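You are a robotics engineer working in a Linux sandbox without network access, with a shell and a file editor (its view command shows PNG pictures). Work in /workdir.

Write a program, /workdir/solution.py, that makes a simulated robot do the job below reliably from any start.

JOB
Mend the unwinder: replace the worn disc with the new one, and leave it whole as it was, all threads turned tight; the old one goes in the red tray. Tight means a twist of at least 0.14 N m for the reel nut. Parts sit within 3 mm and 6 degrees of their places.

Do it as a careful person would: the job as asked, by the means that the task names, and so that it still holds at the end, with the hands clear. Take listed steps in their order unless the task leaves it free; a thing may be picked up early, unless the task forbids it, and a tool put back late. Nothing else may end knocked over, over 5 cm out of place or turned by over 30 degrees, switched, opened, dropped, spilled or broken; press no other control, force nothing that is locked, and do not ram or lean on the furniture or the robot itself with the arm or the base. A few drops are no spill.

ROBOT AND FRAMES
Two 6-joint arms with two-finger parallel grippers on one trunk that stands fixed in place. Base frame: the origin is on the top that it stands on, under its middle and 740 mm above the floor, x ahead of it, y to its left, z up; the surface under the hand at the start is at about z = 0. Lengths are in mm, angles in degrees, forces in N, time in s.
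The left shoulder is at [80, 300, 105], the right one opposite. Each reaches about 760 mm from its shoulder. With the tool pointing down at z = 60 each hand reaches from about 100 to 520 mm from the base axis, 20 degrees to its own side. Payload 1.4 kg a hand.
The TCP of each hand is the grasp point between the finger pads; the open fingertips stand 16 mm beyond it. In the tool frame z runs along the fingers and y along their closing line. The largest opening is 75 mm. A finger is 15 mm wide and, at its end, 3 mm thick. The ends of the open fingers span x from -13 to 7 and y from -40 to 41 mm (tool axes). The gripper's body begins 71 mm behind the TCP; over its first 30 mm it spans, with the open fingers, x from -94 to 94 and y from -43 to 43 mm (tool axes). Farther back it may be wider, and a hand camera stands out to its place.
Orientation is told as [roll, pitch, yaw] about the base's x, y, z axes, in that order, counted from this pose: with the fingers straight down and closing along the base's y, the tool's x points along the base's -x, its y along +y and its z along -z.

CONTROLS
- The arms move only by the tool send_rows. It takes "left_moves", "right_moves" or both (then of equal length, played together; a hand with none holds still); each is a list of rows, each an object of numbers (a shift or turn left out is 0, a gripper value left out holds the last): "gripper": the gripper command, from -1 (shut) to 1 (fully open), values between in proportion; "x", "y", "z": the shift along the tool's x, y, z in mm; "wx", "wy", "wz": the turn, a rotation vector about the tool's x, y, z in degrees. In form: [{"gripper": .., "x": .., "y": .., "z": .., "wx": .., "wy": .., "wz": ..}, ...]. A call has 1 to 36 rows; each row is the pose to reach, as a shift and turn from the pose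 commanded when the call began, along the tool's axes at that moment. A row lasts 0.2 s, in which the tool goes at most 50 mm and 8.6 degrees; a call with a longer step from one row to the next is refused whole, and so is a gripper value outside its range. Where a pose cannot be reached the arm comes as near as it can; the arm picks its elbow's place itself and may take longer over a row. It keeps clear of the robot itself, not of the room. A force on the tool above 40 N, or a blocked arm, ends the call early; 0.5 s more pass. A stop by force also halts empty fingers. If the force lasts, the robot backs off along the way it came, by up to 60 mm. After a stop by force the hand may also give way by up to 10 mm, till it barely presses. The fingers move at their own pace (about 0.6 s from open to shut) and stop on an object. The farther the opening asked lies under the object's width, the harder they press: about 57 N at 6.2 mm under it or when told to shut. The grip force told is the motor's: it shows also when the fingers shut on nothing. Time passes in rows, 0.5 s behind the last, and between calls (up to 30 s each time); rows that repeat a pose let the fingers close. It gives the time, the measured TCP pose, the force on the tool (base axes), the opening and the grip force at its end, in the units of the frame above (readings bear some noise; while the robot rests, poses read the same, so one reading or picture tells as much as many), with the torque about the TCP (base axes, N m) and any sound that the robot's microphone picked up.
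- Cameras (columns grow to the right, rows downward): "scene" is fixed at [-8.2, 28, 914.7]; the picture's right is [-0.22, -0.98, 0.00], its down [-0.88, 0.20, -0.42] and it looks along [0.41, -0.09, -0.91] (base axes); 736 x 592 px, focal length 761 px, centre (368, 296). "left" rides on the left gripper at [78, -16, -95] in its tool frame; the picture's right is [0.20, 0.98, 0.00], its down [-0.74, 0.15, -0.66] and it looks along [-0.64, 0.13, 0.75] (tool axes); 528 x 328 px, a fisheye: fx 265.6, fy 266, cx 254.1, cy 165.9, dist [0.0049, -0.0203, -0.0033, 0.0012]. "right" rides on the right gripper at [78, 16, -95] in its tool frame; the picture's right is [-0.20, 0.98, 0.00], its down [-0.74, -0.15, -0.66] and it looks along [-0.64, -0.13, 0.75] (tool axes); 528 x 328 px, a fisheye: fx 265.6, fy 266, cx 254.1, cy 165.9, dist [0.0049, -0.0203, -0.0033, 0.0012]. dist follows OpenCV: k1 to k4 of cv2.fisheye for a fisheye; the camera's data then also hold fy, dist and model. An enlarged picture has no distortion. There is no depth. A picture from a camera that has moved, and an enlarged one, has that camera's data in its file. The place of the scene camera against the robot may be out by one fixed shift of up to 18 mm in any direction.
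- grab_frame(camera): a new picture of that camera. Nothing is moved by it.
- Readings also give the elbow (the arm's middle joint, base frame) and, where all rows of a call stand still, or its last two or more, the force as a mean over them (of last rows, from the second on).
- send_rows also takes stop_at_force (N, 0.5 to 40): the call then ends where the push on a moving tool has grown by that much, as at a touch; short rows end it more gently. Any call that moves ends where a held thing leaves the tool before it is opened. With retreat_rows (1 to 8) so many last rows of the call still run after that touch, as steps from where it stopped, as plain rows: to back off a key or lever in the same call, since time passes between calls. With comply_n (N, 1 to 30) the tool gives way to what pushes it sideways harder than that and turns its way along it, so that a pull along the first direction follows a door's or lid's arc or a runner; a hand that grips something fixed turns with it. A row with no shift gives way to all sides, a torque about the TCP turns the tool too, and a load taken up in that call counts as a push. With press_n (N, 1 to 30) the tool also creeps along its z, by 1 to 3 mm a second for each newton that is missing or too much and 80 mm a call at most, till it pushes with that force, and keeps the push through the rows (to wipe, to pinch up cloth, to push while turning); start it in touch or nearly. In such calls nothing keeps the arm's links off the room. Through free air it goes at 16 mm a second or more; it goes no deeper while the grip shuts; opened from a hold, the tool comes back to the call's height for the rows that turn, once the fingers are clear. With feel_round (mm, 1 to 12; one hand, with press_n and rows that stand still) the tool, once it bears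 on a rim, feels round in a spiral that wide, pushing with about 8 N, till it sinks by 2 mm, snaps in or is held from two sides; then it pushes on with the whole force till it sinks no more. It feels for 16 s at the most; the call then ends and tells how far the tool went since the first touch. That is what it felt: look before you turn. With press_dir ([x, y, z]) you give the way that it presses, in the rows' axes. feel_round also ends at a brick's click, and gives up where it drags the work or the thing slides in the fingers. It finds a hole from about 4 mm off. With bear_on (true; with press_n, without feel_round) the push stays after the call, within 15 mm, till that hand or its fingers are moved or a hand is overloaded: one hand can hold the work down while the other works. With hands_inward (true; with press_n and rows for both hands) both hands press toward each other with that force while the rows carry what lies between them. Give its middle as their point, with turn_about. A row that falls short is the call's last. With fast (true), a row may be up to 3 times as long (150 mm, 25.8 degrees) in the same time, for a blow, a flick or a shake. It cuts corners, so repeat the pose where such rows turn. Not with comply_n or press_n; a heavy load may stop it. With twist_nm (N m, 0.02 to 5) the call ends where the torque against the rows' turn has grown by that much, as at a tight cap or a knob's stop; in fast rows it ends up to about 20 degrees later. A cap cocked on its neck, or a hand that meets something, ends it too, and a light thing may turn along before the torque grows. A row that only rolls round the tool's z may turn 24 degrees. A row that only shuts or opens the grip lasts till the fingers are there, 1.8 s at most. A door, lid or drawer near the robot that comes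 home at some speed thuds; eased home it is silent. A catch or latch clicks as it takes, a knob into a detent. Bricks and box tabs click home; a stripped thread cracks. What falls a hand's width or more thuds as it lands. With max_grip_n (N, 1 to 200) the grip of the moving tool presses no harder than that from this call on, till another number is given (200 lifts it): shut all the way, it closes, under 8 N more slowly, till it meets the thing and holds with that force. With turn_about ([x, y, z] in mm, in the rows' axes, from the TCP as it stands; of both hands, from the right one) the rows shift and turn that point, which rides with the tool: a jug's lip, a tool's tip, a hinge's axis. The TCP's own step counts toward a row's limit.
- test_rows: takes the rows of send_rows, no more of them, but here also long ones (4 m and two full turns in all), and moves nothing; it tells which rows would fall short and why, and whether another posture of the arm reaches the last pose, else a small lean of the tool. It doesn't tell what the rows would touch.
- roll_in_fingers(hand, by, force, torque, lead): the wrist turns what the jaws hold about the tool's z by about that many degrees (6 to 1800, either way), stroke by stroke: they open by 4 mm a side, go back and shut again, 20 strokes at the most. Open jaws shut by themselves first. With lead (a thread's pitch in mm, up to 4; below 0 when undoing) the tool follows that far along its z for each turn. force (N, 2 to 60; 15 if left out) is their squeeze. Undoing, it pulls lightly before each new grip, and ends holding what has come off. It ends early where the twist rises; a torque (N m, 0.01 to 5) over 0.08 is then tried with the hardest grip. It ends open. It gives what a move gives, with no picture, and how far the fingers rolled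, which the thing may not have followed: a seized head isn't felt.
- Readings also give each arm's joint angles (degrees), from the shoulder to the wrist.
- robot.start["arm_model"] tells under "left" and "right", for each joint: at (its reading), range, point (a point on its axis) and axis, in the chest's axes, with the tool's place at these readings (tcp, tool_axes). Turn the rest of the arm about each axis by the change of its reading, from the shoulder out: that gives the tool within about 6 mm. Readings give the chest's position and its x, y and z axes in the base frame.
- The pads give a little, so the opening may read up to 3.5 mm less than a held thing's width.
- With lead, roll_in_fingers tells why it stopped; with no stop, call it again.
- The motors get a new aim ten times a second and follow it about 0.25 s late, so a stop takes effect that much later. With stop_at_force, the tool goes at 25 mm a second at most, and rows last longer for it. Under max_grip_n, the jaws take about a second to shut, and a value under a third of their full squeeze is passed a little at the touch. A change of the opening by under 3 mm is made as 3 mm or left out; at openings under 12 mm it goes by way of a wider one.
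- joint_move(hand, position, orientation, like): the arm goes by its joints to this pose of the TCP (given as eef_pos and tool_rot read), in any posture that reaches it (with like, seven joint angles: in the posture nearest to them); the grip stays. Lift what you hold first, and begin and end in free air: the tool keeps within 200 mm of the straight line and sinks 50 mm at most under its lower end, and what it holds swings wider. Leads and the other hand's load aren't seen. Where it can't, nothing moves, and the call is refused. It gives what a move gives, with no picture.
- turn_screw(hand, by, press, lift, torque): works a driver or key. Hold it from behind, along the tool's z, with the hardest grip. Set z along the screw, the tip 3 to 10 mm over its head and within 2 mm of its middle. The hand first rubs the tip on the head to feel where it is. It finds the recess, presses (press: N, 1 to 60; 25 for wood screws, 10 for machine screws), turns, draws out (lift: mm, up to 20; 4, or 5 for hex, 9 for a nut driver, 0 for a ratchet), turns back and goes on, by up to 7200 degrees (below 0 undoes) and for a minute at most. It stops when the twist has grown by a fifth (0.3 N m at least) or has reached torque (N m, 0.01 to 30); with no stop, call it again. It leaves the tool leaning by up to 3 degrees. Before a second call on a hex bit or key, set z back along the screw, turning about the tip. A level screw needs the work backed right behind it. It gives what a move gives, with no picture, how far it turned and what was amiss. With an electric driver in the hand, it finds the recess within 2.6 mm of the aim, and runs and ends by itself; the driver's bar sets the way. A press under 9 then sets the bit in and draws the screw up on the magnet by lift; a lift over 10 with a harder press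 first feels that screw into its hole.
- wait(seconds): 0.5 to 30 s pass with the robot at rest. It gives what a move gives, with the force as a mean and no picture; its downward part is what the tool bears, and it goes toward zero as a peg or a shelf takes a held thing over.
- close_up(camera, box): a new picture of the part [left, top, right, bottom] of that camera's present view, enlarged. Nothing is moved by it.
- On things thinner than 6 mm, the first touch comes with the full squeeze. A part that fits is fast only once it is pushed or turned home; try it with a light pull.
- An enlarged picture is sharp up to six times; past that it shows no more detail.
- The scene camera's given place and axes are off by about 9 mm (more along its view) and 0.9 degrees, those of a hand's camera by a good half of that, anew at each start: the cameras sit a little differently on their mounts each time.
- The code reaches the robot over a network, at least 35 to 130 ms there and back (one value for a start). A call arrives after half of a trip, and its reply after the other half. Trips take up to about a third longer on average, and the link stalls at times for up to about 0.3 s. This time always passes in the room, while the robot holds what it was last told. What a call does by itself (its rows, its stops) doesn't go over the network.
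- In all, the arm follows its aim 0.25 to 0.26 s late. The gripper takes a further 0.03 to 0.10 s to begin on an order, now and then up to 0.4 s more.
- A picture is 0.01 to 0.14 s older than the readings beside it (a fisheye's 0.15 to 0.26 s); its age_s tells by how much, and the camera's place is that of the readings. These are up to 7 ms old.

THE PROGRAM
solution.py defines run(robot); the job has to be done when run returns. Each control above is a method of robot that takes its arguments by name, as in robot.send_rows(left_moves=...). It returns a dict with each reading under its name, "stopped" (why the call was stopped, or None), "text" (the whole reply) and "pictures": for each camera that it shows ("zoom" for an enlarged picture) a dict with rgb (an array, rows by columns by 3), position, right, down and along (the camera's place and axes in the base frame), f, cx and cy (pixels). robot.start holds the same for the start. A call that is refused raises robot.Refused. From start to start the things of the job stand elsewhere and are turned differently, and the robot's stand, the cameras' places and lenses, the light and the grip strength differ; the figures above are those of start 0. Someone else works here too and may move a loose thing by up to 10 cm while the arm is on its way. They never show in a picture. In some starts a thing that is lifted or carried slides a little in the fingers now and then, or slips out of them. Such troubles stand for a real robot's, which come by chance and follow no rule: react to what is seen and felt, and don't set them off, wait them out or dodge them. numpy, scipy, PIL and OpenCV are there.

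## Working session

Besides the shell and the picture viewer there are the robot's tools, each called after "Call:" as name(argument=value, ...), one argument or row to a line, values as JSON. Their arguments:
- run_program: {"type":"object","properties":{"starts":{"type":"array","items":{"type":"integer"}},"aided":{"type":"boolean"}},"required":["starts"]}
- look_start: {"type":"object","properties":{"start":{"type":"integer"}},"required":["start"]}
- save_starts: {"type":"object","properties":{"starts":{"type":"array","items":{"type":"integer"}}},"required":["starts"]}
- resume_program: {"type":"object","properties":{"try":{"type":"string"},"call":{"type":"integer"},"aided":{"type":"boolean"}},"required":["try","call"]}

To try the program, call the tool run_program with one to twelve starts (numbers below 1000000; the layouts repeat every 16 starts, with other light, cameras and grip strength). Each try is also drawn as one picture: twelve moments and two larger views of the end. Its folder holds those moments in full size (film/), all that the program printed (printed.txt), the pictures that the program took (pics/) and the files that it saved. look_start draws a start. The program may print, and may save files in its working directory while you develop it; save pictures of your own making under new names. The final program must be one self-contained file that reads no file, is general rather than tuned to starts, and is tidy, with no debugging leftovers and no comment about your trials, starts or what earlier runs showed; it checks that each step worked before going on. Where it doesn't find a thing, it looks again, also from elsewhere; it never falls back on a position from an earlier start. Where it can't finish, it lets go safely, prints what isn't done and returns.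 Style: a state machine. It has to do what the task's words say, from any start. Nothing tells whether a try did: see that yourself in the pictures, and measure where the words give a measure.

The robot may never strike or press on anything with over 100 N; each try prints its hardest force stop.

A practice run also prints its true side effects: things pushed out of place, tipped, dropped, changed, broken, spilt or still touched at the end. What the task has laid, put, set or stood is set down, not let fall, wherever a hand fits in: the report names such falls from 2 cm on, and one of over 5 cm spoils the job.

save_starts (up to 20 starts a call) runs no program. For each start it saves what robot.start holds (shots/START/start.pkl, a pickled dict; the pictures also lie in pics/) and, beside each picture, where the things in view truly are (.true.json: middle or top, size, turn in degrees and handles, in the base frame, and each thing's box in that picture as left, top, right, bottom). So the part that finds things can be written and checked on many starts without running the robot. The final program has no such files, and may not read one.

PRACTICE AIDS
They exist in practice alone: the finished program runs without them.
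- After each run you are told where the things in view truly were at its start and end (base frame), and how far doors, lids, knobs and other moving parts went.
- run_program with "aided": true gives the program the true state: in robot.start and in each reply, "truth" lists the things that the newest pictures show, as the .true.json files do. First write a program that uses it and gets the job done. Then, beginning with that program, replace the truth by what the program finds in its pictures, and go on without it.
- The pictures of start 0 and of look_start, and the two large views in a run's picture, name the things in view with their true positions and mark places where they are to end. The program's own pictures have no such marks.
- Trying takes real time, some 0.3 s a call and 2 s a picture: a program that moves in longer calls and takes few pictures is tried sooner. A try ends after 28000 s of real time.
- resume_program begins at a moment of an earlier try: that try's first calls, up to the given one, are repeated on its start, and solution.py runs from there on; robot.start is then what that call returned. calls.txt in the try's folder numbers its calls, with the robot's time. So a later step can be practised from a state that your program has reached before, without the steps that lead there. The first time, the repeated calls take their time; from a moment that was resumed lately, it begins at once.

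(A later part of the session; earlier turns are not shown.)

```bash
cd /workdir && ls . src dev && wc -l src/* && cat src/10_* src/20_*
```

```text
.:
__pycache__
b.sh
dev
lg.sh
mont.py
pics
runs
shots
sm.sh
solution.py
src
st.sh
start0

dev:
a1.py
a2.py
a3.py
a4.py
ba.py
comb.pkl
debug.py
e1.py
e10.py
e11.py
e2.py
e3.py
e4.py
e5.py
e6.py
e7.py
e8.py
e9.py
ed.py
kin0.py
lib0.py
main.py
off.py
pic.py
rays.pkl
s1.py
s2.py
s3.py
s4.py
s5.py
setup.py
state.py
stop.py
t1.py
t2.py
t3.py
t4.py
t5.py
t6.py
t7.py
t8.py
tb.pkl
view.py
vis0.py

src:
10_basics.py
20_vision.py
30_parts.py
40_arm.py
50_bench.py
55_room.py
60_hands.py
70_job.py
  114 src/10_basics.py
  381 src/20_vision.py
  119 src/30_parts.py
  429 src/40_arm.py
  244 src/50_bench.py
  168 src/55_room.py
  283 src/60_hands.py
  214 src/70_job.py
 1952 total
"""Mend the string unwinder: swap its worn brake disc for the new one.

On the spindle sit, from below: disc, carrier, reel, centring bush, reel nut.
The job is a state machine: find the things, calibrate both arms against the
unwinder, unscrew the nut, park the parts, put the worn disc in the red tray,
thread the new disc and the parts back on, screw the nut tight and inspect.

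Lengths are in mm, angles in degrees, forces in N.
"""
from contextlib import suppress
from copy import copy
from dataclasses import dataclass
from typing import NamedTuple

import cv2
import numpy as np
from scipy.optimize import least_squares
from scipy.spatial.transform import Rotation

UP = np.array([0.0, 0.0, 1.0])
FLAT = np.array([1.0, 1.0, 0.0])
TOOL_DOWN = np.diag([-1.0, 1.0, -1.0])


class Trouble(Exception):
    """A step did not work out."""


class Impasse(Trouble):
    """A trouble that is not worth many more tries."""


# ---------------------------------------------------------------- geometry

def turn(vector):
    return Rotation.from_rotvec(np.radians(vector)).as_matrix()


def turn_vector(matrix):
    return np.degrees(Rotation.from_matrix(matrix).as_rotvec())


def length(v):
    return float(np.linalg.norm(v))


def unit(v):
    return v / (np.linalg.norm(v, axis=-1, keepdims=True) + 1e-12)


def bearing(v):
    return float(np.degrees(np.arctan2(v[1], v[0])))


def heading(angle):
    return np.array([np.cos(np.radians(angle)), np.sin(np.radians(angle)), 0.0])


def wrap(angle, period=360.0):
    return (angle + period / 2) % period - period / 2


def angle_between(a, b):
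    return float(np.degrees(np.arctan2(length(np.cross(a, b)), np.dot(a, b))))


def swing(a, b):
    """The smallest turn that takes direction a to direction b."""
    return turn(unit(np.cross(a, b + 1e-6)) * angle_between(a, b))


class Pose(NamedTuple):
    p: np.ndarray
    R: np.ndarray

    def __matmul__(self, other):
        return Pose(self.p + self.R @ other.p, self.R @ other.R)

    def at(self, local):
        return np.asarray(local, float) @ self.R.T + self.p

    def local(self, point):
        return (np.asarray(point, float) - self.p) @ self.R

    def inverse(self):
        return Pose(-self.R.T @ self.p, self.R.T)

    def moved(self, shift):
        return Pose(self.p + shift, self.R)

    def turned(self, matrix, pivot):
        return Pose(pivot + matrix @ (self.p - pivot), matrix @ self.R)

    def toward(self, other, share):
        step = turn(turn_vector(other.R @ self.R.T) * share)
        return Pose(self.p + (other.p - self.p) * share, step @ self.R)

    @property
    def axis(self):
        return self.R[:, 2]


def upright(point, yaw=0.0):
    return Pose(np.array(point, float), turn(UP * yaw))


def apart(a, b):
    """How far apart points are, seen from above."""
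    return np.linalg.norm((a - b) * FLAT, axis=-1)


def square_grid(reach, step):
    ticks = np.arange(-int(reach / step), int(reach / step) + 1) * step
    return np.dstack(np.meshgrid(ticks, ticks)).reshape(-1, 2)


# ---------------------------------------------------------------- pictures

class View:
    """A picture together with the pose of its camera."""

    def __init__(self, picture, table=None):
        self.table = table  # the table's colour, as this camera sees it
        self.rgb = np.asarray(picture["rgb"])
        axes = np.array([picture["right"], picture["down"], picture["along"]], float).T
        self.camera = Pose(np.array(picture["position"], float),
                           Rotation.from_matrix(axes).as_matrix())
        self.f = np.array([picture["f"], picture.get("fy", picture["f"])], float)
        self.centre = np.array([picture["cx"], picture["cy"]]) - 0.5
        self.fisheye = picture["dist"] if picture.get("model") == "fisheye" else None
        self.size = np.array(self.rgb.shape[1::-1])
        self.smooth = cv2.GaussianBlur(self.rgb.astype(np.float32), (0, 0), 0.8)
        self.fingers = np.zeros(self.rgb.shape[:2], np.uint8)
        self.tool = None
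        self.slope_maps = {}

    def project(self, points):
        d = self.camera.local(points)
        xy = d[..., :2] / np.maximum(d[..., 2:], 1e-3)
        if self.fisheye is not None:
            r = np.linalg.norm(xy, axis=-1, keepdims=True) + 1e-9
            t = np.arctan(r)
            xy = xy / r * t * (1 + sum(k * t ** (2 * i + 2) for i, k in enumerate(self.fisheye)))
        return self.centre + self.f * xy

    def ray(self, pixel):
        xy = (np.asarray(pixel, float) - self.centre) / self.f
        return unit(np.concatenate([xy, np.ones_like(xy[..., :1])], -1) @ self.camera.R.T)

    def on_level(self, pixel, height):
        d = self.ray(pixel)
        return self.camera.p + d * (height - self.camera.p[2]) / np.minimum(d[..., 2:], -1e-3)

    def scale(self, point):
        """Pixels per mm at that point."""
        d = self.camera.local(point)
        return self.f[0] / max(d[2] if self.fisheye is None else length(d), 1.0)

    def inside(self, pixels, margin=4):
        return np.all((pixels > margin) & (pixels < self.size - 1 - margin), axis=-1)

    def shows(self, pixels):
        """Which pixels lie in the picture and not on a finger."""
        seen = self.inside(pixels)
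        seen[seen] = self.fingers[pixels[seen, 1].astype(int), pixels[seen, 0].astype(int)] == 0
        return seen

    def colours(self, pixels):
        pixels = np.clip(pixels, -1e4, 1e4).astype(np.float32)
        return cv2.remap(self.smooth, pixels, None, cv2.INTER_LINEAR,
                         borderMode=cv2.BORDER_REPLICATE)

    def colours_at(self, points):
        pixels = self.project(points)
        return self.colours(pixels[None])[0, self.shows(pixels)]

    def only(self, mask):
        """The same view with everything outside the mask ignored."""
        view = copy(self)
        view.fingers, view.slope_maps = self.fingers | (mask == 0), {}
        return view

    def slopes(self, pixels, blur):
        """How the colour's logarithm changes along x and along y within blur pixels."""
        blur = 2 ** (round(2 * np.log2(max(blur, 1.5))) / 2)
        if blur not in self.slope_maps:
            log = cv2.GaussianBlur(np.log(self.smooth + 12), (0, 0), 0.65 * blur) * np.float32(blur)
            clear = cv2.dilate(self.fingers, round_brush(int(blur)))[..., None] == 0
            self.slope_maps[blur] = [slope * clear for slope in np.gradient(log, axis=(1, 0))]
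        pixels = np.clip(pixels, -1e4, 1e4).astype(np.float32)
        return [cv2.remap(m, pixels, None, cv2.INTER_LINEAR) for m in self.slope_maps[blur]]


def round_brush(radius):
    return cv2.getStructuringElement(cv2.MORPH_ELLIPSE, (2 * radius + 1, 2 * radius + 1))


class Tint(NamedTuple):
    """Bounds on how much redder, bluer and lighter than the table a thing looks, as logarithms."""
    red: tuple
    blue: tuple
    light: tuple = (-9.0, 9.0)

    def matches(self, view, colours):
        red, green, blue = np.moveaxis(np.log((colours + 4) / (view.table + 4)), -1, 0)
        return np.all([(low < value) & (value < high) for value, (low, high)
                       in zip((red - green, blue - green, green), self)], axis=0)

    def fills(self, view, pose, radius, z):
        """Whether the view shows this tint on most of a disc round the pose's z axis."""
        spots = [radius * share * heading(a) + z * UP
                 for share in (0.6, 0.85) for a in range(0, 360, 15)]
        alike = self.matches(view, view.colours_at(pose.at(spots)))
        return alike.sum() > 0.6 * len(alike)


# Which way the logarithm of the colour changes from outside an edge to inside it.
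ANY = np.zeros(3)
BLUER = np.array([-1.0, 0.0, 1.0])
REDDER = np.array([1.0, -1.0, 0.0])
LIGHTER = np.ones(3) / 3
NEAR, FAR, WHOLE, UNDER = 1, -1, 0, None


class Ring(NamedTuple):
    """A circular edge round the z axis; half tells which side of it counts,
    seen from above, or that it counts from below only."""
    radius: float
    z: float
    cue: np.ndarray
    half: int = WHOLE

    def raised(self, by):
        return self._replace(z=self.z + by)

    def samples(self, eye):
        a = np.linspace(0, 2 * np.pi, 30 + 6 * int(self.radius / 4 + 0.37), endpoint=False)
        out = np.c_[np.cos(a), np.sin(a), 0 * a]
        points = out * self.radius + UP * self.z
        if self.half is UNDER:
            keep = eye[2] < points[:, 2]
        else:
            keep = np.sum((eye - points) * out, 1) * self.half * (eye[2] - self.z) >= 0
        return points[keep], np.cross(UP, out[keep]), out[keep]


class Flank(NamedTuple):
    """The two outlines of a cylinder round the z axis."""
    radius: float
    low: float
    high: float
    cue: np.ndarray

    def raised(self, by):
        return self._replace(low=self.low + by, high=self.high + by)

    def samples(self, eye):
        n = max(3, int((self.high - self.low) / 2.1))
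        side = np.arccos(min(1.0, self.radius / max(np.hypot(eye[0], eye[1]), 1e-6)))
        a = np.repeat(np.arctan2(eye[1], eye[0]) + np.array([-side, side]), n)
        z = np.tile(self.low + (np.arange(n) + 0.5) * (self.high - self.low) / n, 2)
        out = np.c_[np.cos(a), np.sin(a), 0 * a]
        return out * self.radius + z[:, None] * UP, np.tile(UP, (2 * n, 1)), out


class Line(NamedTuple):
    """A level, straight edge whose outside faces away from the z axis."""
    start: tuple
    end: tuple
    cue: np.ndarray
    half: int = WHOLE

    def samples(self, eye):
        a, b = np.array(self.start, float), np.array(self.end, float)
        out = unit((a + b) * FLAT)
        n = 26 if (eye - a) @ out * self.half >= 0 else 0
        points = a + (b - a) * np.linspace(0.05, 0.95, n)[:, None]
        return points, np.tile(unit(b - a), (n, 1)), np.tile(out, (n, 1))


class Shape(NamedTuple):
    """What a thing looks like: its edges, the drums (radius, low, high) that hide
    what lies behind them, the height of its middle, how far it reaches from there,
    and the turn after which it looks the same (0 if it is round)."""
    edges: list
    drums: list
    middle: float
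    extent: float = 0.0
    period: float = 0.0

    def turns(self, pose, step=12.0):
        """The pose in all its turns that look different."""
        return [pose @ upright([0, 0, 0], yaw) for yaw in np.arange(0, max(self.period, 1), step)]

    def hides(self, points, eye, grow):
        d = eye - points
        dz = np.where(np.abs(d[:, 2]) < 1e-6, 1e-6, d[:, 2])
        nearest = -np.sum(points[:, :2] * d[:, :2], 1) / (np.sum(d[:, :2] ** 2, 1) + 1e-9)
        hidden = np.zeros(len(points), bool)
        for radius, low, high in self.drums:
            a, b = (low - grow - points[:, 2]) / dz, (high + grow - points[:, 2]) / dz
            enter, leave = np.maximum(np.minimum(a, b), 0), np.minimum(np.maximum(a, b), 1)
            t = np.clip(nearest, enter, np.maximum(enter, leave))
            off = np.linalg.norm(points[:, :2] + d[:, :2] * t[:, None], axis=1)
            hidden |= (leave > enter) & (off < radius + grow)
        return hidden


class Outline:
    """The visible edge points of a shape at a pose, as a view shows them."""

    def __init__(self, view, shape, pose, others=(), cropped=True):
        eye = pose.local(view.camera.p)
        parts = [edge.samples(eye) for edge in shape.edges]
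        local, along, out = (np.concatenate(column) for column in zip(*parts))
        edge = np.repeat(np.arange(len(parts)), [len(part[0]) for part in parts])
        points = pose.at(local)
        pixels = view.project(points)
        seen = ~shape.hides(local, eye, -0.25)
        for other, place in others:
            seen &= ~other.hides(place.local(points), place.local(view.camera.p), 1.0)
        if cropped:
            seen &= view.shows(pixels)
        self.view, self.edge = view, edge[seen]
        self.points, self.pixels = points[seen], pixels[seen]
        self.cues = np.array([e.cue for e in shape.edges])[self.edge]
        self.tangents = unit(view.project(pose.at(local + 0.1 * along))[seen] - self.pixels)
        normals = self.tangents[:, ::-1] * [1, -1]
        outward = view.project(pose.at(local + 0.1 * out))[seen] - self.pixels
        self.normals = normals * np.where(np.sum(normals * outward, 1) < 0, -1, 1)[:, None]

    def search(self, spread):
        """For each point: how many pixels outward the best edge lies, and its weight."""
        reach = int(2.5 * spread) + 4
        steps = np.arange(-reach, reach + 1.0)
        line = self.pixels[:, None] + self.normals[:, None] * steps[:, None]
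        profile = sum(self.view.colours(line + s * self.tangents[:, None])
                      for s in (-1.2, 0, 1.2)) / 3
        slope = np.linalg.norm(profile[:, 2:] - profile[:, :-2], axis=2)
        log = np.log(profile + 12)
        change = log[:, :-4] - log[:, 4:]
        contrast = np.where(self.cues.any(1)[:, None], np.sum(change * self.cues[:, None], 2),
                            np.linalg.norm(change, axis=2) / 1.7)
        before, here, after, steps = slope[:, :-2], slope[:, 1:-1], slope[:, 2:], steps[2:-2]
        peak = (here >= before) & (here > after) & (contrast > 0.04)
        score = peak * np.minimum(contrast, 0.4) * np.exp(-0.5 * (steps / spread) ** 2)
        best = np.arange(len(score)), score.argmax(1)
        found = score[best] > 0
        bend = np.minimum(before[best] - 2 * here[best] + after[best], -1e-6)
        offset = steps[best[1]] + found * 0.5 * (before[best] - after[best]) / bend
        return offset, found * np.minimum(contrast[best] / 0.15, 1)

    def pull(self):
        """How each point's pixel moves outward for a shift of the point."""
        d = self.view.camera.local(self.points)
        rate = np.c_[self.normals, -np.sum(self.normals * d[:, :2], 1) / d[:, 2]]
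        return (rate * self.view.f[0] / d[:, 2:]) @ self.view.camera.R.T


class Sight(NamedTuple):
    pose: Pose
    quality: float  # the share of the visible outline that met an edge
    points: int = 0

    @property
    def evidence(self):
        return (self.quality - 0.4) * np.sqrt(self.points)


FEWEST_POINTS = 20


def slide(view, shape, pose, shifts, step, others=()):
    """Try the pose at these shifts, step mm apart. Gives the best score and its pose."""
    outline = Outline(view, shape, pose, others, cropped=np.abs(shifts).max() < 20)
    count = len(outline.points)
    if count < FEWEST_POINTS:
        return 0.0, pose
    some = np.linspace(0, count - 1, min(count, max(70, 50000 // len(shifts)))).astype(int)
    gx, gy = view.slopes(view.project(outline.points[some, None] + shifts),
                         step * view.scale(pose.at(UP * shape.middle)))
    nx, ny = outline.normals[some].T[:, :, None, None]
    cues = outline.cues[some, :, None]
    inward, sideways = -(gx * nx + gy * ny), gx * ny - gy * nx
    plain = np.abs(inward).mean(2) - np.abs(sideways).mean(2)
    cued = (inward @ cues - np.abs(sideways @ cues))[..., 0]
    score = np.clip(np.where(cues.any(1), cued, plain), -0.03, 0.08).mean(0)
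    return score.max() * count / (count + FEWEST_POINTS), pose.moved(shifts[score.argmax()])


def best_of(scored, count):
    return [pose for _, pose in sorted(scored, key=lambda entry: -entry[0])[:count]]


def refine(view, shape, pose, play, tilt, others=(), spreads=(7, 5, 3.5, 2.5, 1.5, 1.5)):
    """Pull the outline onto the picture's edges. play (mm) and tilt (degrees)
    tell how far the given pose is trusted."""
    first = pose
    trust = 4 / np.repeat([play, tilt], 3) ** 2.0
    quality = 0.0
    for spread in spreads:
        outline = Outline(view, shape, pose, others)
        if len(outline.points) < FEWEST_POINTS:
            return Sight(first, 0.0)
        offset, strength = outline.search(spread)
        middle = pose.at(UP * shape.middle)
        pull = outline.pull()
        rates = np.c_[pull, np.radians(np.cross(outline.points - middle, pull))]
        home = np.r_[first.at(UP * shape.middle) - middle, turn_vector(first.R @ pose.R.T)]
        step = np.zeros(6)
        for width in spread / np.array([1, 2, 3, 3]):
            weight = strength / (1 + ((offset - rates @ step) / max(width, 0.7)) ** 2) ** 2
            step = np.linalg.solve(rates.T @ (rates * weight[:, None]) + np.diag(trust),
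                                   rates.T @ (weight * offset) + trust * home)
        pose = pose.turned(turn(step[3:]), middle).moved(step[:3])
        close = max(1.0, 0.3 * view.scale(middle))
        quality = float(np.mean((strength > 0) & (np.abs(offset - rates @ step) < close)))
    return Sight(pose, quality, len(offset))


def locate(view, shape, guess, play, tilt, others=(), any_turn=False):
    """Find a shape that lies within about play mm and tilt degrees of the guess."""
    middle = guess.at(UP * shape.middle)
    away = unit(middle - view.camera.p)
    across = (swing(view.camera.axis, away) @ view.camera.R)[:, :2]
    step = max(0.6, play / 18, 1.5 / view.scale(middle))
    shifts = square_grid(play, step) @ across.T
    if any_turn:
        turned = [slide(view, shape, pose, shifts, step, others) for pose in shape.turns(guess, 6)]
        guess = Pose(guess.p, best_of(turned, 1)[0].R)
    depths = np.linspace(-play, play, 2 * min(int(play / 5), 4) + 1) if play >= 5 else [0.0]
    scored = [slide(view, shape, guess.moved(away * d), shifts, step, others) for d in depths]
    sights = [refine(view, shape, start, 2 * play, tilt, others)
              for start in best_of(scored, 2) + [guess]]
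    if any_turn and shape.period:
        best = max(sights, key=lambda sight: sight.quality).pose
        turned = [slide(view, shape, pose, np.zeros((1, 3)), 2, others)
                  for pose in shape.turns(best, 2)]
        sights += [refine(view, shape, start, play, tilt, others) for start in best_of(turned, 2)]
    return max(sights, key=lambda sight: sight.quality)


def locate_held(view, shape, guess, pivot):
    """Find a shape between the fingers, where it may have slid, and tipped about the pivot."""
    sight = refine(view, shape, guess, 12, 8)
    if sight.quality > 0.75 and length(sight.pose.p - guess.p) < 2:
        return sight
    shifts = square_grid(12, 1.0) @ view.tool.R[:, [0, 2]].T
    tipped = [guess.turned(turn(view.tool.R[:, 1] * tilt), pivot) for tilt in range(-60, 61, 3)]
    scored = [slide(view, shape, pose, shifts, 0.7) for pose in tipped]
    sights = [refine(view, shape, start, 12, 8) for start in best_of(scored, 3)]
    return max(sights + [sight], key=lambda sight: sight.evidence)


def comb(view, shape, tint, postures, reach, others=()):
    """Sights, the best first, of a shape within reach of where these postures put it."""
    def closer(pose):
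        middle = pose.at(UP * shape.middle)
        near = square_grid(2 * step, step / 3) @ view.camera.R[:, :2].T
        tipped = [slide(view, shape, pose.turned(turn(tip), middle), near, step / 2, others)
                  for tip in square_grid(14, 7) @ pose.R[:, :2].T]
        return [locate(view, shape, start, 15, 15, others) for start in best_of(tipped, 1) + [pose]]

    step = shape.extent / 10
    shifts = square_grid(reach, step) @ np.eye(3)[:2]
    mask = cv2.erode(tint.matches(view, view.smooth).astype(np.uint8), round_brush(2))
    if not np.any(mask > view.fingers):
        return []
    tinted = view.only(cv2.dilate(mask, round_brush(3 + int(2 * step * view.scale(postures[0].p)))))
    scored = [slide(tinted, shape, pose, shifts, step) for pose in postures]
    sights = [sight for pose in best_of(scored, 6) for sight in closer(pose)]
    best = max(sights, key=lambda sight: sight.evidence).pose
    for axis in (UP, -UP, -best.axis):
        R = swing(UP, axis)
        sights += closer(Pose(best.at(UP * shape.middle) - R[:, 2] * shape.middle, R))
    return sorted(sights, key=lambda sight: -sight.evidence)


TILE = 100.0
TABLE_TILES = [np.array([x, y, 0.0]) for x in np.arange(100, 601, TILE)
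               for y in np.arange(-600, 601, TILE)]


def scan(view, shape, postures):
    """The likeliest poses of a shape anywhere on the table, in one of these postures."""
    step = float(np.clip(shape.extent / 14, 2.5, 5.0))
    shifts = square_grid(TILE / 2, step) @ np.eye(3)[:2]
    scored = [slide(view, shape, posture.moved(tile), shifts, step)
              for tile in TABLE_TILES if view.inside(view.project(tile), -20)
              for posture in postures]
    likely = []
    for pose in best_of(scored, 40):
        if all(apart(pose.p, other.p) > 25 for other in likely):
            likely.append(pose)
    return likely[:3]
```

```bash
cd /workdir && cat src/30_* src/40_*
```

```text
# ---------------------------------------------------------------- the things

class Grip(NamedTuple):
    """Where the fingers can take a part. Lean is the angle between the hand and the part's axis."""
    height: float
    width: float
    lean: float = 0.0
    give: float = 180.0  # how far the lean may differ
    aside: float = 0.0


@dataclass(eq=False)
class Part:
    """A part that goes on the spindle. Heights count from its underside."""
    name: str
    shape: Shape
    tint: Tint
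    seat: float  # its height over the table in the whole unwinder
    grip: Grip  # the one for the spindle: with no lean the hand could not lift it off
    other_grips: list  # for when it has fallen over

    @property
    def radius(self):
        return max(radius for radius, _, _ in self.shape.drums)

    @property
    def height(self):
        return max(high for _, _, high in self.shape.drums)

    def middle(self, place):
        return place.at(UP * self.shape.middle)

    def foot(self, place):
        """The point under the part's middle, level with its lowest edge."""
        cos = place.axis[2]
        lowest = min(z * cos - radius * np.sqrt(max(1 - cos ** 2, 0))
                     for radius, *ends in self.shape.drums for z in ends)
        return self.middle(place) * FLAT + UP * (place.p[2] + lowest)

    def shows_in(self, view, place):
        """Whether the view has the part's colour at that place."""
        return any(self.tint.fills(view, place, grip.width / 2, grip.height)
                   for grip in self.other_grips)

    def postures(self, point):
        """All ways, some 25 degrees apart, in which the part may lie on that point."""
        places = []
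        for tilt in np.arange(0, 181, 22.5):
            count = max(1, round(15 * np.sin(np.radians(tilt))))
            places += [Pose(point, turn(tilt * heading(360 * i / count))) for i in range(count)]
        return [place.moved(point - self.foot(place)) for place in places]


def oblong(a, b, z, cue, half):
    corners = [(a, b, z), (-a, b, z), (-a, -b, z), (a, -b, z)]
    return [Line(corners[i - 1], corners[i], cue, half) for i in range(4)]


DISC_UNDERSIDE = [Ring(27.9, 0, ANY, UNDER), Ring(5.5, 0, ANY, UNDER)]
DISC = Shape([Ring(27.9, 9, ANY), Ring(27.9, 0, ANY, NEAR), Ring(5.5, 9, ANY),
              Flank(27.9, 0, 9, ANY), *DISC_UNDERSIDE], [(27.9, 0, 9)], 5, 33)
CORK = Tint((0.08, 0.5), (-1.0, -0.12))
DARK = Tint((-0.3, 0.3), (-0.2, 0.3), (-9.0, -0.35))
CREAM = Tint((-0.35, 0.05), (0.0, 0.35))
BLUE = Tint((-2.0, -0.1), (0.35, 2.0))
RED = Tint((0.3, 3.0), (-0.8, 0.5))
# The discs are held with more lean, so that the spindle's tip passes in front of the palm.
WORN_DISC = Part("worn disc", DISC, DARK, 30.0, Grip(1.5, 54, 40, 6), [Grip(4.5, 54)])
NEW_DISC = Part("new disc", DISC, CORK, 30.0, Grip(2.8, 54, 40, 6), [Grip(4.5, 54)])
HUB = Part("reel hub", Shape(
    [Ring(27.9, 9, ANY), Ring(27.9, 0, ANY, NEAR), Ring(10.45, 31, ANY), Ring(5.5, 31, -LIGHTER),
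     Flank(12, 11, 27, ANY), *DISC_UNDERSIDE],
    [(27.9, 0, 9), (12, 9, 27), (10.45, 27, 31)], 15, 36),
    CREAM, 39.0, Grip(14, 22.7, 20, 22), [Grip(4.5, 54)])
REEL = Part("reel", Shape(
    [Ring(52, 30.8, BLUER, FAR), Ring(49.2, 30.8, -BLUER), Ring(22.5, 30.8, BLUER),
     Ring(51.9, 0, BLUER, NEAR), Ring(12.8, 44.3, -LIGHTER), Ring(52.1, 0, ANY, UNDER),
     Ring(12.6, 0, -LIGHTER, UNDER)],
    [(51.8, 0, 2), (52, 28.8, 30.8), (44, 2, 28.8), (21, 30.8, 44.3)], 25, 60),
    BLUE, 47.7, Grip(34.5, 41, 20, 22),
    [Grip(41, 41, 0, 50), Grip(1, 41, 180, 50, 31), Grip(1, 41, 180, 50, -31)])
BUSH = Part("centring bush", Shape(
    [Ring(18.95, 19.4, ANY), Ring(5.5, 19.4, ANY), Ring(18.95, 9.4, ANY, NEAR),
     Flank(18.95, 10, 19, ANY), Ring(10.2, 0, ANY, UNDER), Ring(5.5, 0, -LIGHTER, UNDER),
     Ring(11.9, 9.4, ANY, UNDER), Ring(18.95, 9.4, ANY, UNDER)],
    [(10.2, 0, 9.4), (11.8, 3, 9.4), (18.95, 9.4, 19.4)], 14, 25),
    CREAM, 82.9, Grip(12, 36.2, 20, 22), [Grip(14.4, 36.2)])
NUT = Part("reel nut", Shape(
    [Ring(5.74, 18, -REDDER), Ring(4.13, 18, -LIGHTER), Ring(15.7, 17.35, REDDER, FAR),
     Ring(16, 5.5, REDDER, NEAR), Flank(16, 5.5, 17, REDDER), Ring(10.7, 0, ANY, UNDER),
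     Ring(10.8, 4.2, ANY, UNDER), Ring(5.74, 0, -REDDER, UNDER), Ring(4.13, 0, -LIGHTER, UNDER)],
    [(10.7, 0, 5.5), (14.6, 5.5, 18)], 12, 22),
    RED, 103.0, Grip(5, 30, 20, 22), [Grip(11.5, 30)])
WORN_STACK = [WORN_DISC, HUB, REEL, BUSH, NUT]
MENDED_STACK = [NEW_DISC, HUB, REEL, BUSH, NUT]

SPINDLE_TIP = 118.5
THREAD_START = 110.6  # where the nut rests before it is turned
PITCH = 1.25
SPINDLE = Shape([Flank(4.96, 34, 99, ANY), Flank(3.88, 104, 116, ANY), Ring(2.95, SPINDLE_TIP, ANY)],
                [(4.96, 30, 101), (3.88, 101, 116.5)], 112)
BARE_UNWINDER = Shape(
    oblong(75, 65, 16, BLUER, FAR)
    + [Ring(18.7, 29.7, ANY), Ring(21.6, 16, -LIGHTER, NEAR), *SPINDLE.edges],
    [(18.7, 16, 29.7), *SPINDLE.drums], 70, 85, 180)
TRAY = Shape(oblong(65, 65, 29, REDDER, FAR) + oblong(59, 59, 2, REDDER, NEAR), [], 15, 90, 90)
TRAY_FLOOR = 4.0
BOARD_TOP = 16.0


def unwinder(stack):
    """The shape of the unwinder with parts at these heights on its spindle."""
    edges = [edge.raised(z) for part, z in stack.items() for edge in part.shape.edges]
    drums = [(radius, low + z, high + z)
             for part, z in stack.items() for radius, low, high in part.shape.drums]
    return BARE_UNWINDER._replace(edges=BARE_UNWINDER.edges + edges,
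                                  drums=BARE_UNWINDER.drums + drums)


# ---------------------------------------------------------------- the robot

JOINTS = [0, 1, 3, 4, 5, 6]  # the readings' third joint does not exist on this arm
WIDEST = 75.0
HIGH = 142.0  # what is carried this high passes over the unwinder
FINGER = np.array([[7, 0, 16], [7, 3, 16], [-6, 0, 16], [-6, 3, 16], [7, 8, -10], [-25, 8, -10],
                   [-25, 0, -10], [7, 0, -10], [8, 0, -70], [8, 32, -70], [-85, 0, -70],
                   [-85, 32, -70]], float)
FINGER_APEX = np.array([6.0, 1.2, 15.5])
GRIP_SPOT = np.array([3.0, 0.0, 16.0])  # between the fingertips' ends
TIPS = Pose(GRIP_SPOT, np.eye(3))
PADS = np.array([-1.0, 0.0, 11.0])
LEANS = (-33.0, 45.0)  # beyond these the gripper's body or the camera would meet the table


def lean_against(axis):
    """How far the hand leans against an axis that is given in the tool's frame."""
    return float(np.degrees(np.arctan2(-axis[0], -axis[2])))


class Chain:
    """The arm's kinematics, as its motors see them."""

    def __init__(self, model, chest):
        self.home = np.array(model["at"])[JOINTS]
        self.range = np.array(model["range"])[JOINTS]
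        self.points = chest.at(np.array(model["point"])[JOINTS])
        self.axes = unit(np.array(model["axis"])[JOINTS]) @ chest.R.T
        self.skews = np.array([np.cross(np.eye(3), axis) for axis in self.axes])
        axes = Rotation.from_matrix(np.array(model["tool_axes"]).T).as_matrix()
        self.tool = chest @ Pose(np.array(model["tcp"]), axes)

    def forward(self, q):
        """The tool's pose, and its Jacobian per radian."""
        p, R = np.zeros(3), np.eye(3)
        axes, points = [], []
        for axis, point, skew, a in zip(self.axes, self.points, self.skews,
                                        np.radians(q - self.home)):
            axes.append(R @ axis)
            points.append(R @ point + p)
            R = R @ (np.eye(3) + np.sin(a) * skew + (1 - np.cos(a)) * skew @ skew)
            p = points[-1] - R @ point
        tool = Pose(p, R) @ self.tool
        return tool, np.c_[np.cross(axes, tool.p - np.array(points)), axes].T

    def pose(self, q):
        return self.forward(q)[0]

    def solve(self, goal, seed):
        q = np.array(seed, float)
        weight = np.repeat([1.0, 200.0], 3)
        for _ in range(50):
            tool, jacobian = self.forward(q)
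            error = np.r_[goal.p - tool.p, np.radians(turn_vector(goal.R @ tool.R.T))] * weight
            if length(error) < 0.03:
                return q
            jacobian *= weight[:, None]
            step = np.degrees(np.linalg.solve(jacobian.T @ jacobian + 9 * np.eye(6),
                                              jacobian.T @ error))
            q += step * min(1.0, 20 / np.abs(step).max())
        raise Trouble("a pose is out of the arm's reach")

    def margin(self, q):
        return float(np.min(np.r_[q - self.range[:, 0], self.range[:, 1] - q]))


class Arm:
    """One arm with its hand camera. Poses are true ones, as far as the arm is calibrated."""

    SHAKE = np.array([1.0, 1.0, -1.0, 1.0, 1.0, 1.0])  # joint signs that hardly move the tool

    def __init__(self, robot, side, model, reply):
        self.robot, self.side = robot, side
        chest = Pose(np.array(reply["chest position"]), np.array(reply["chest axes"]).T)
        self.chain = Chain(model, chest)
        self.foot = self.chain.points[0] * FLAT
        self.zeros = np.zeros(6)  # how far each joint truly stands from its reading
        self.sag = np.zeros(6)  # where each joint settles against its command
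        self.stickiness = np.ones(6)
        self.mount_error = Pose(np.zeros(3), np.eye(3))
        self.lens = self.mount = None
        self.station = None  # where this arm has found the unwinder
        self.held = self.in_hand = None  # the part in its fingers, and its pose in the tool
        self.held_width = 0.0
        self.at_rest = False
        self.q = self.chain.home
        self.read(reply)
        self.command = self.q.copy()
        self.goal = self.pose

    # -- readings and kinematics

    def read(self, reply):
        turned = Rotation.from_euler("xyz", reply[self.side + "_tool_rot"], degrees=True)
        told = Pose(np.array(reply[self.side + "_eef_pos"]), turned.as_matrix() @ TOOL_DOWN)
        self.q = self.chain.solve(told, np.array(reply[self.side + "_joint angles"])[JOINTS])
        self.opening = reply[self.side + "_opening"]
        self.squeeze = reply[self.side + "_finger_force"]
        self.force = np.array(reply[self.side + "_wrist_force"])
        self.moment = np.array(reply[self.side + "_moment"])

    @property
    def pose(self):
        return self.chain.pose(self.q + self.zeros)

    def joints(self, pose, seed=None):
        seed = self.command if seed is None else seed
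        return self.chain.solve(pose, seed + self.zeros) - self.zeros

    def reaches(self, pose, margin=3.0):
        try:
            return self.chain.margin(self.joints(pose, self.chain.home)) >= margin
        except Trouble:
            return False

    def over(self, point, lean, yaw=0.0):
        """The pose with the fingertips' ends at that point, leaning away from the arm's foot."""
        R = turn(UP * (bearing(point - self.foot) + yaw)) @ turn([0, -lean, 0]) @ TOOL_DOWN
        return Pose(point - R @ GRIP_SPOT, R)

    def aloft(self, point, lean=20.0):
        """A pose at carrying height over that point, leaning more if it has to."""
        point = point * FLAT + UP * (HIGH + (self.held.grip.height if self.held else 0))
        for more in np.arange(0, 41, 5):
            if self.reaches(self.over(point, lean + more)):
                return self.over(point, lean + more)
        raise Trouble(f"the {self.side} arm does not reach that far")

    def lookout(self, inward):
        """A pose near the arm's foot from which its camera overlooks the table."""
        return self.aloft(self.foot + 210 * heading(-inward * np.sign(self.foot[1])), 0.0)

    def way_down(self, pose):
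        """The two poses by which the hand comes down to that one from carrying height."""
        way = (pose.at(GRIP_SPOT) - self.foot) * FLAT
        top = self.aloft(self.foot + unit(way) * max(length(way), 200))
        lift = top.at(GRIP_SPOT)[2] - pose.at(GRIP_SPOT)[2]
        while lift > 0 and not self.reaches(pose.moved(UP * lift)):
            lift -= 10
        return top, pose.moved(UP * max(lift, 0))

    def presenting(self, point, yaw):
        """The pose that sets the held part on that point, as upright as the hand can lean."""
        R = self.over(point, np.clip(lean_against(self.in_hand.axis), *LEANS), yaw).R
        if angle_between(R @ self.in_hand.axis, UP) < 6:
            R = swing(R @ self.in_hand.axis, UP) @ R
        return Pose(point - self.held.foot(Pose(np.zeros(3), R) @ self.in_hand), R)

    def yaw_of(self, pose):
        return wrap(bearing(pose.R[:, 1]) - 90 - bearing(pose.at(GRIP_SPOT) - self.foot))

    @property
    def load(self):
        """The held part, as something that hides other things."""
        return [(self.held.shape, self.pose @ self.in_hand)] if self.held else []

    def dead_band(self, pose):
        """How far each joint's command may stray before friction lets the joint follow."""
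        shoulder = max(0.6, 0.0032 * length((pose.p - self.foot) * FLAT) - 0.1)
        return np.array([0.5, shoulder, 0.85, 0.75, 0.85, 0.7]) * self.stickiness

    # -- motion

    def rows(self, path):
        origin = self.chain.pose(self.command).inverse()
        steps = [origin @ self.chain.pose(q) for q in path]
        return [dict(zip(("x", "y", "z", "wx", "wy", "wz"),
                         np.r_[step.p, turn_vector(step.R)].tolist())) for step in steps]

    def play(self, path, opening=None, **options):
        """Send one row for each set of joint angles."""
        for begin in range(0, len(path), 36):
            chunk = path[begin:begin + 36]
            rows = self.rows(chunk)
            if opening is not None:
                rows[0]["gripper"] = float(np.clip(2 * opening / WIDEST - 1, -1, 1))
            reply = self.robot.send_rows(**{self.side + "_moves": rows}, **options)
            self.read(reply)
            self.command = chunk[-1]
            self.at_rest = False
            if reply["stopped"]:
                self.command, self.goal = self.q, self.pose
                raise Trouble(f"the {self.side} arm was stopped: {reply['stopped']}")

    def resync(self, q):
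        """Command these joint angles outright, so that later rows start from a known pose."""
        pose = self.chain.pose(q)
        angles = Rotation.from_matrix(pose.R @ TOOL_DOWN).as_euler("xyz", degrees=True)
        self.read(self.robot.joint_move(hand=self.side, position=pose.p.tolist(),
                                        orientation=angles.tolist(),
                                        like=np.insert(q, 2, 0.0).tolist()))
        self.command = q.copy()
        self.goal = self.chain.pose(q + self.zeros)

    def line(self, goals, stride, twist):
        """Joint angles that take the fingertips through the goals, in arcs round the foot."""
        path, q, start = [], self.command, self.goal @ TIPS
        low, high = self.chain.range.T
        for end in (goal @ TIPS for goal in goals):
            sweep = wrap(bearing(end.p - self.foot) - bearing(start.p - self.foot))
            unswept = end.turned(turn(-UP * sweep), self.foot)
            n = int(np.ceil(max(length(end.p - start.p) / stride,
                                length(turn_vector(end.R @ start.R.T)) / twist, 1)))
            for share in np.arange(1, n + 1) / n:
                tips = start.toward(unswept, share).turned(turn(UP * sweep * share), self.foot)
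                q = self.joints(tips @ TIPS.inverse(), q)
                if self.chain.margin(q) < -4:
                    raise Trouble(f"the {self.side} arm cannot go that way")
                path.append(np.clip(q - self.sag, low + 1.5, high - 1.5))
            start = end
        return path

    def can_go(self, *goals):
        """Whether the way through the goals is in reach and clear of the robot itself."""
        if not all(self.reaches(goal) for goal in goals):
            return False
        try:
            path = self.line(goals, 50, 20)[-36:]
        except Trouble:
            return False
        reply = self.robot.test_rows(**{self.side + "_moves": self.rows(path)})
        return "fall short" not in reply["text"]

    def travel(self, *goals, opening=None, stride=30.0, twist=7.5, **options):
        """Go through the goals; the tool may come to rest some mm off."""
        path = self.line(goals, stride, twist)
        self.goal = goals[-1]
        self.play(path, opening, fast=True, **options)

    def ease(self, *goals, opening=None, stride=4.0, twist=3.0, tail=6):
        """Go through the goals precisely: a tremor just wider than the joints' dead band
        keeps them from sticking, and dies away at the end."""
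        path = self.line(goals, stride, twist)
        path += path[-1:] * (len(path) % 2)
        self.goal = goals[-1]
        extra = [0.25] * len(path) + list(np.repeat(np.linspace(0.25, -0.25, tail), 2))
        path += path[-1:] * (2 * tail)
        band = self.dead_band(self.goal)
        shaken = [q + self.SHAKE * (band + e) * (-1) ** (i // 2)
                  for i, (q, e) in enumerate(zip(path, extra))]
        self.play(shaken + path[-1:], opening, fast=True)

    def settle(self, *goals, within=0.8, **options):
        """Ease to a pose in free air, and learn how the arm sags there."""
        self.ease(*goals, **options)
        for _ in range(3):
            miss = self.pose.p - self.goal.p
            self.sag = np.clip(self.sag + 0.6 * (self.q - self.command - self.sag), -1.5, 1.5)
            if length(miss * [1, 1, 0.6]) <= within:
                return
            self.ease(self.goal)

    def rise(self):
        self.travel(*self.way_down(self.goal)[::-1], stride=20)

    def grip(self, opening):
        self.play([self.command], opening, max_grip_n=200)

    def let_go(self, opening):
        """Stop pushing, then open the fingers."""
        self.goal = self.pose
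        self.travel(self.goal)
        self.grip(opening)
        self.held = None

    def feel_friction(self):
        """Measure the joints' dead bands by moving to and fro in free air."""
        middle, lags = self.command, []
        for sign, n in ((1, 5), (-1, 10), (1, 10)):
            self.play(list(np.linspace(self.command, middle + sign * 2.2 * self.SHAKE, n + 1)[1:]))
            lags.append(self.q - self.command)
        felt = (lags[1] - lags[2]) / 2 * self.SHAKE / self.dead_band(self.goal)
        self.stickiness = np.clip(self.stickiness * (0.25 + 0.75 * felt), 0.6, 1.8)

    # -- the hand camera

    def rest(self):
        """Pictures lag behind the readings, so the arm has to stand still for them."""
        while not self.at_rest:
            before = self.q
            self.read(self.robot.wait(seconds=0.5))
            self.at_rest = np.abs(self.q - before).max() < 0.2

    def learn_mount(self):
        self.rest()
        self.lens = View(self.robot.grab_frame(camera=self.side)["pictures"][self.side])
        self.mount = self.chain.pose(self.q).inverse() @ self.lens.camera

    def learn_table(self):
        near = self.goal.at(GRIP_SPOT) * FLAT + square_grid(60, 10) @ np.eye(3)[:2]
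        self.lens.table = np.median(self.frame().colours_at(near), axis=0)

    def frame(self):
        self.rest()
        return self.develop(self.robot.grab_frame(camera=self.side)["pictures"][self.side])

    def look(self, point, radius):
        """An enlarged picture of what lies within radius of that point."""
        self.rest()
        self.lens.camera = self.pose @ self.mount_error @ self.mount
        distance = length(point - self.lens.camera.p)
        half = np.clip(self.lens.f[0] * np.arctan2(radius, distance), 40, self.lens.size.min() / 2)
        centre = np.clip(self.lens.project(point), half, self.lens.size - half)
        box = np.r_[centre - half, centre + half].round().astype(int).tolist()
        return self.develop(self.robot.close_up(camera=self.side, box=box)["pictures"]["zoom"])

    def develop(self, picture):
        """A view with the camera's true pose and with the fingers masked."""
        view = View(picture, self.lens.table)
        self.q = self.chain.solve(view.camera @ self.mount.inverse(), self.q)
        view.tool = self.pose
        view.camera = view.tool @ self.mount_error @ self.mount
        for sign in (-1, 1):
            corners = view.project(view.tool.at((FINGER + [0, self.opening / 2, 0]) * [1, sign, 1]))
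            for piece in (corners[:8], corners[4:]):
                hull = cv2.convexHull(np.clip(piece, -9999, 9999).astype(np.int32))
                cv2.fillConvexPoly(view.fingers, hull, 1)
        rim = 2 * int(1.0 * view.scale(view.tool.p)) + 3
        view.fingers = cv2.dilate(view.fingers, np.ones((rim, rim), np.uint8))
        return view

    def fingertip_rays(self):
        """Each fingertip's place in the tool's frame, with the ray on which it is seen."""
        view = self.look(self.pose.at(GRIP_SPOT), 60)
        shade = view.smooth.max(2)
        grid = np.dstack(np.meshgrid(*map(np.arange, view.size)))
        rays = []
        for sign in (-1, 1):
            apex = (FINGER_APEX + [0, self.opening / 2, 0]) * [1, sign, 1]
            pixel, root = view.project(view.tool.at([apex, apex + [-3, 3 * sign, -27]]))
            ahead = unit(pixel - root)
            aside, scale = ahead[::-1] * [1, -1], view.scale(view.tool.at(apex))
            along, across = (grid - pixel) @ ahead / scale, (grid - pixel) @ aside / scale
            window = (np.abs(across) < 17) & (along < 12) & (along > -25)
            dark = np.percentile(shade[window & (along < -15)], 12)
            light = np.percentile(shade[window & (along > -5)], 60)
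            mask = (window & (shade < dark + 0.45 * (light - dark))).astype(np.uint8)
            mask = cv2.morphologyEx(mask, cv2.MORPH_OPEN, round_brush(2))
            count, labels, stats, _ = cv2.connectedComponentsWithStats(mask)
            if count > 1:
                finger = labels == 1 + stats[1:, cv2.CC_STAT_AREA].argmax()
                end = np.sort(along[finger])[-4:].mean()
                side = np.average(across, weights=finger * np.clip(along - end + 1.2, 0, 0.5))
                ray = view.ray(pixel + scale * (ahead * end + aside * side))
                rays.append((apex, ray @ view.tool.R))
        return rays

    def calibrate_camera(self):
        """Find where the camera sits on the hand from where it sees the fingertips."""
        line_of_sight = unit(GRIP_SPOT - self.mount.p)

        def equations(apex, ray):
            """How the ray's miss depends on the camera's shift and roll, and that miss."""
            across, way = np.eye(3) - np.outer(ray, ray), apex - self.mount.p
            return across @ np.c_[np.eye(3), np.radians(np.cross(line_of_sight, way)), way]

        def meeting(some):
            rows = np.concatenate([equations(*entry) for entry in some])
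            return np.linalg.lstsq(rows[:, :4], rows[:, 4], rcond=None)[0]

        def through(error):
            plausible = length(error[:3]) < 30 and abs(error[3]) < 2.5
            return [entry for entry in rays
                    if plausible and length(equations(*entry) @ np.r_[error, -1]) < 0.3]

        def support(some):
            sides = np.unique([round(apex[1] / 2) for apex, _ in some])
            return min(sum(sides < 0), sum(sides > 0)), len(some)

        rays = []
        for inward in (35, 5, 60, -20, 20, -45):
            self.travel(self.lookout(inward).moved(UP * 15))
            for opening in (40, 52, 64, WIDEST):
                self.grip(opening)
                rays += self.fingertip_rays()
            agreeing = max((through(meeting([a, b])) for a in rays for b in rays
                            if a[0][1] < 0 < b[0][1]), key=support, default=[])
            if support(agreeing) >= (3, 7):
                *shift, roll = meeting(agreeing)
                self.mount_error = upright(shift).turned(turn(line_of_sight * roll),
                                                         self.mount.p + shift)
                return
        raise Trouble(f"the {self.side} hand's camera does not see the fingertips")

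    def calibrate_joints(self, records, guess):
        """Fit the joints' zeros to sightings (joint angles, pose in the tool's frame) of the
        unwinder, which stands level near the guess. Gives what is left of the camera's error."""
        mark = UP * 110

        def stand(x):
            return Pose(guess.p * FLAT + [x[6], x[7], 0], turn(UP * x[8]) @ guess.R)

        def skew(x):
            return Pose(x[12:15], np.eye(3)).turned(turn(x[9:12]), GRIP_SPOT)

        def misses(x):
            out = [x / np.repeat([2.0, 20.0, 3.0, 0.4, 0.3], [6, 2, 1, 3, 3])]
            for q, relative in records:
                seen = self.chain.pose(q + x[:6]) @ skew(x) @ relative
                out.append((seen.at(mark) - stand(x).at(mark)) / 0.5)
                out.append(turn_vector(seen.R @ stand(x).R.T) / [0.12, 0.12, 0.5])
            return np.concatenate(out)

        x = least_squares(misses, np.zeros(15), loss="soft_l1", f_scale=3).x
        self.zeros = x[:6]
        self.goal = self.chain.pose(self.command + self.sag + self.zeros)
        self.station = stand(x)
        return skew(x)


class SceneCamera:
    def __init__(self, robot):
        self.robot = robot
        self.lens = None

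    def frame(self):
        self.lens = View(self.robot.grab_frame(camera="scene")["pictures"]["scene"])
        middle = [230, 0, 0] + square_grid(150, 10) @ np.diag([1, 3, 0])[:2]
        self.lens.table = np.median(self.lens.colours_at(middle), axis=0)
        return self.lens

    def look(self, point, radius):
        half = max(self.lens.scale(point) * radius, 45)
        centre = np.clip(self.lens.project(point), half, self.lens.size - half)
        box = np.r_[centre - half, centre + half].round().astype(int).tolist()
        picture = self.robot.close_up(camera="scene", box=box)["pictures"]["zoom"]
        return View(picture, self.lens.table)
```

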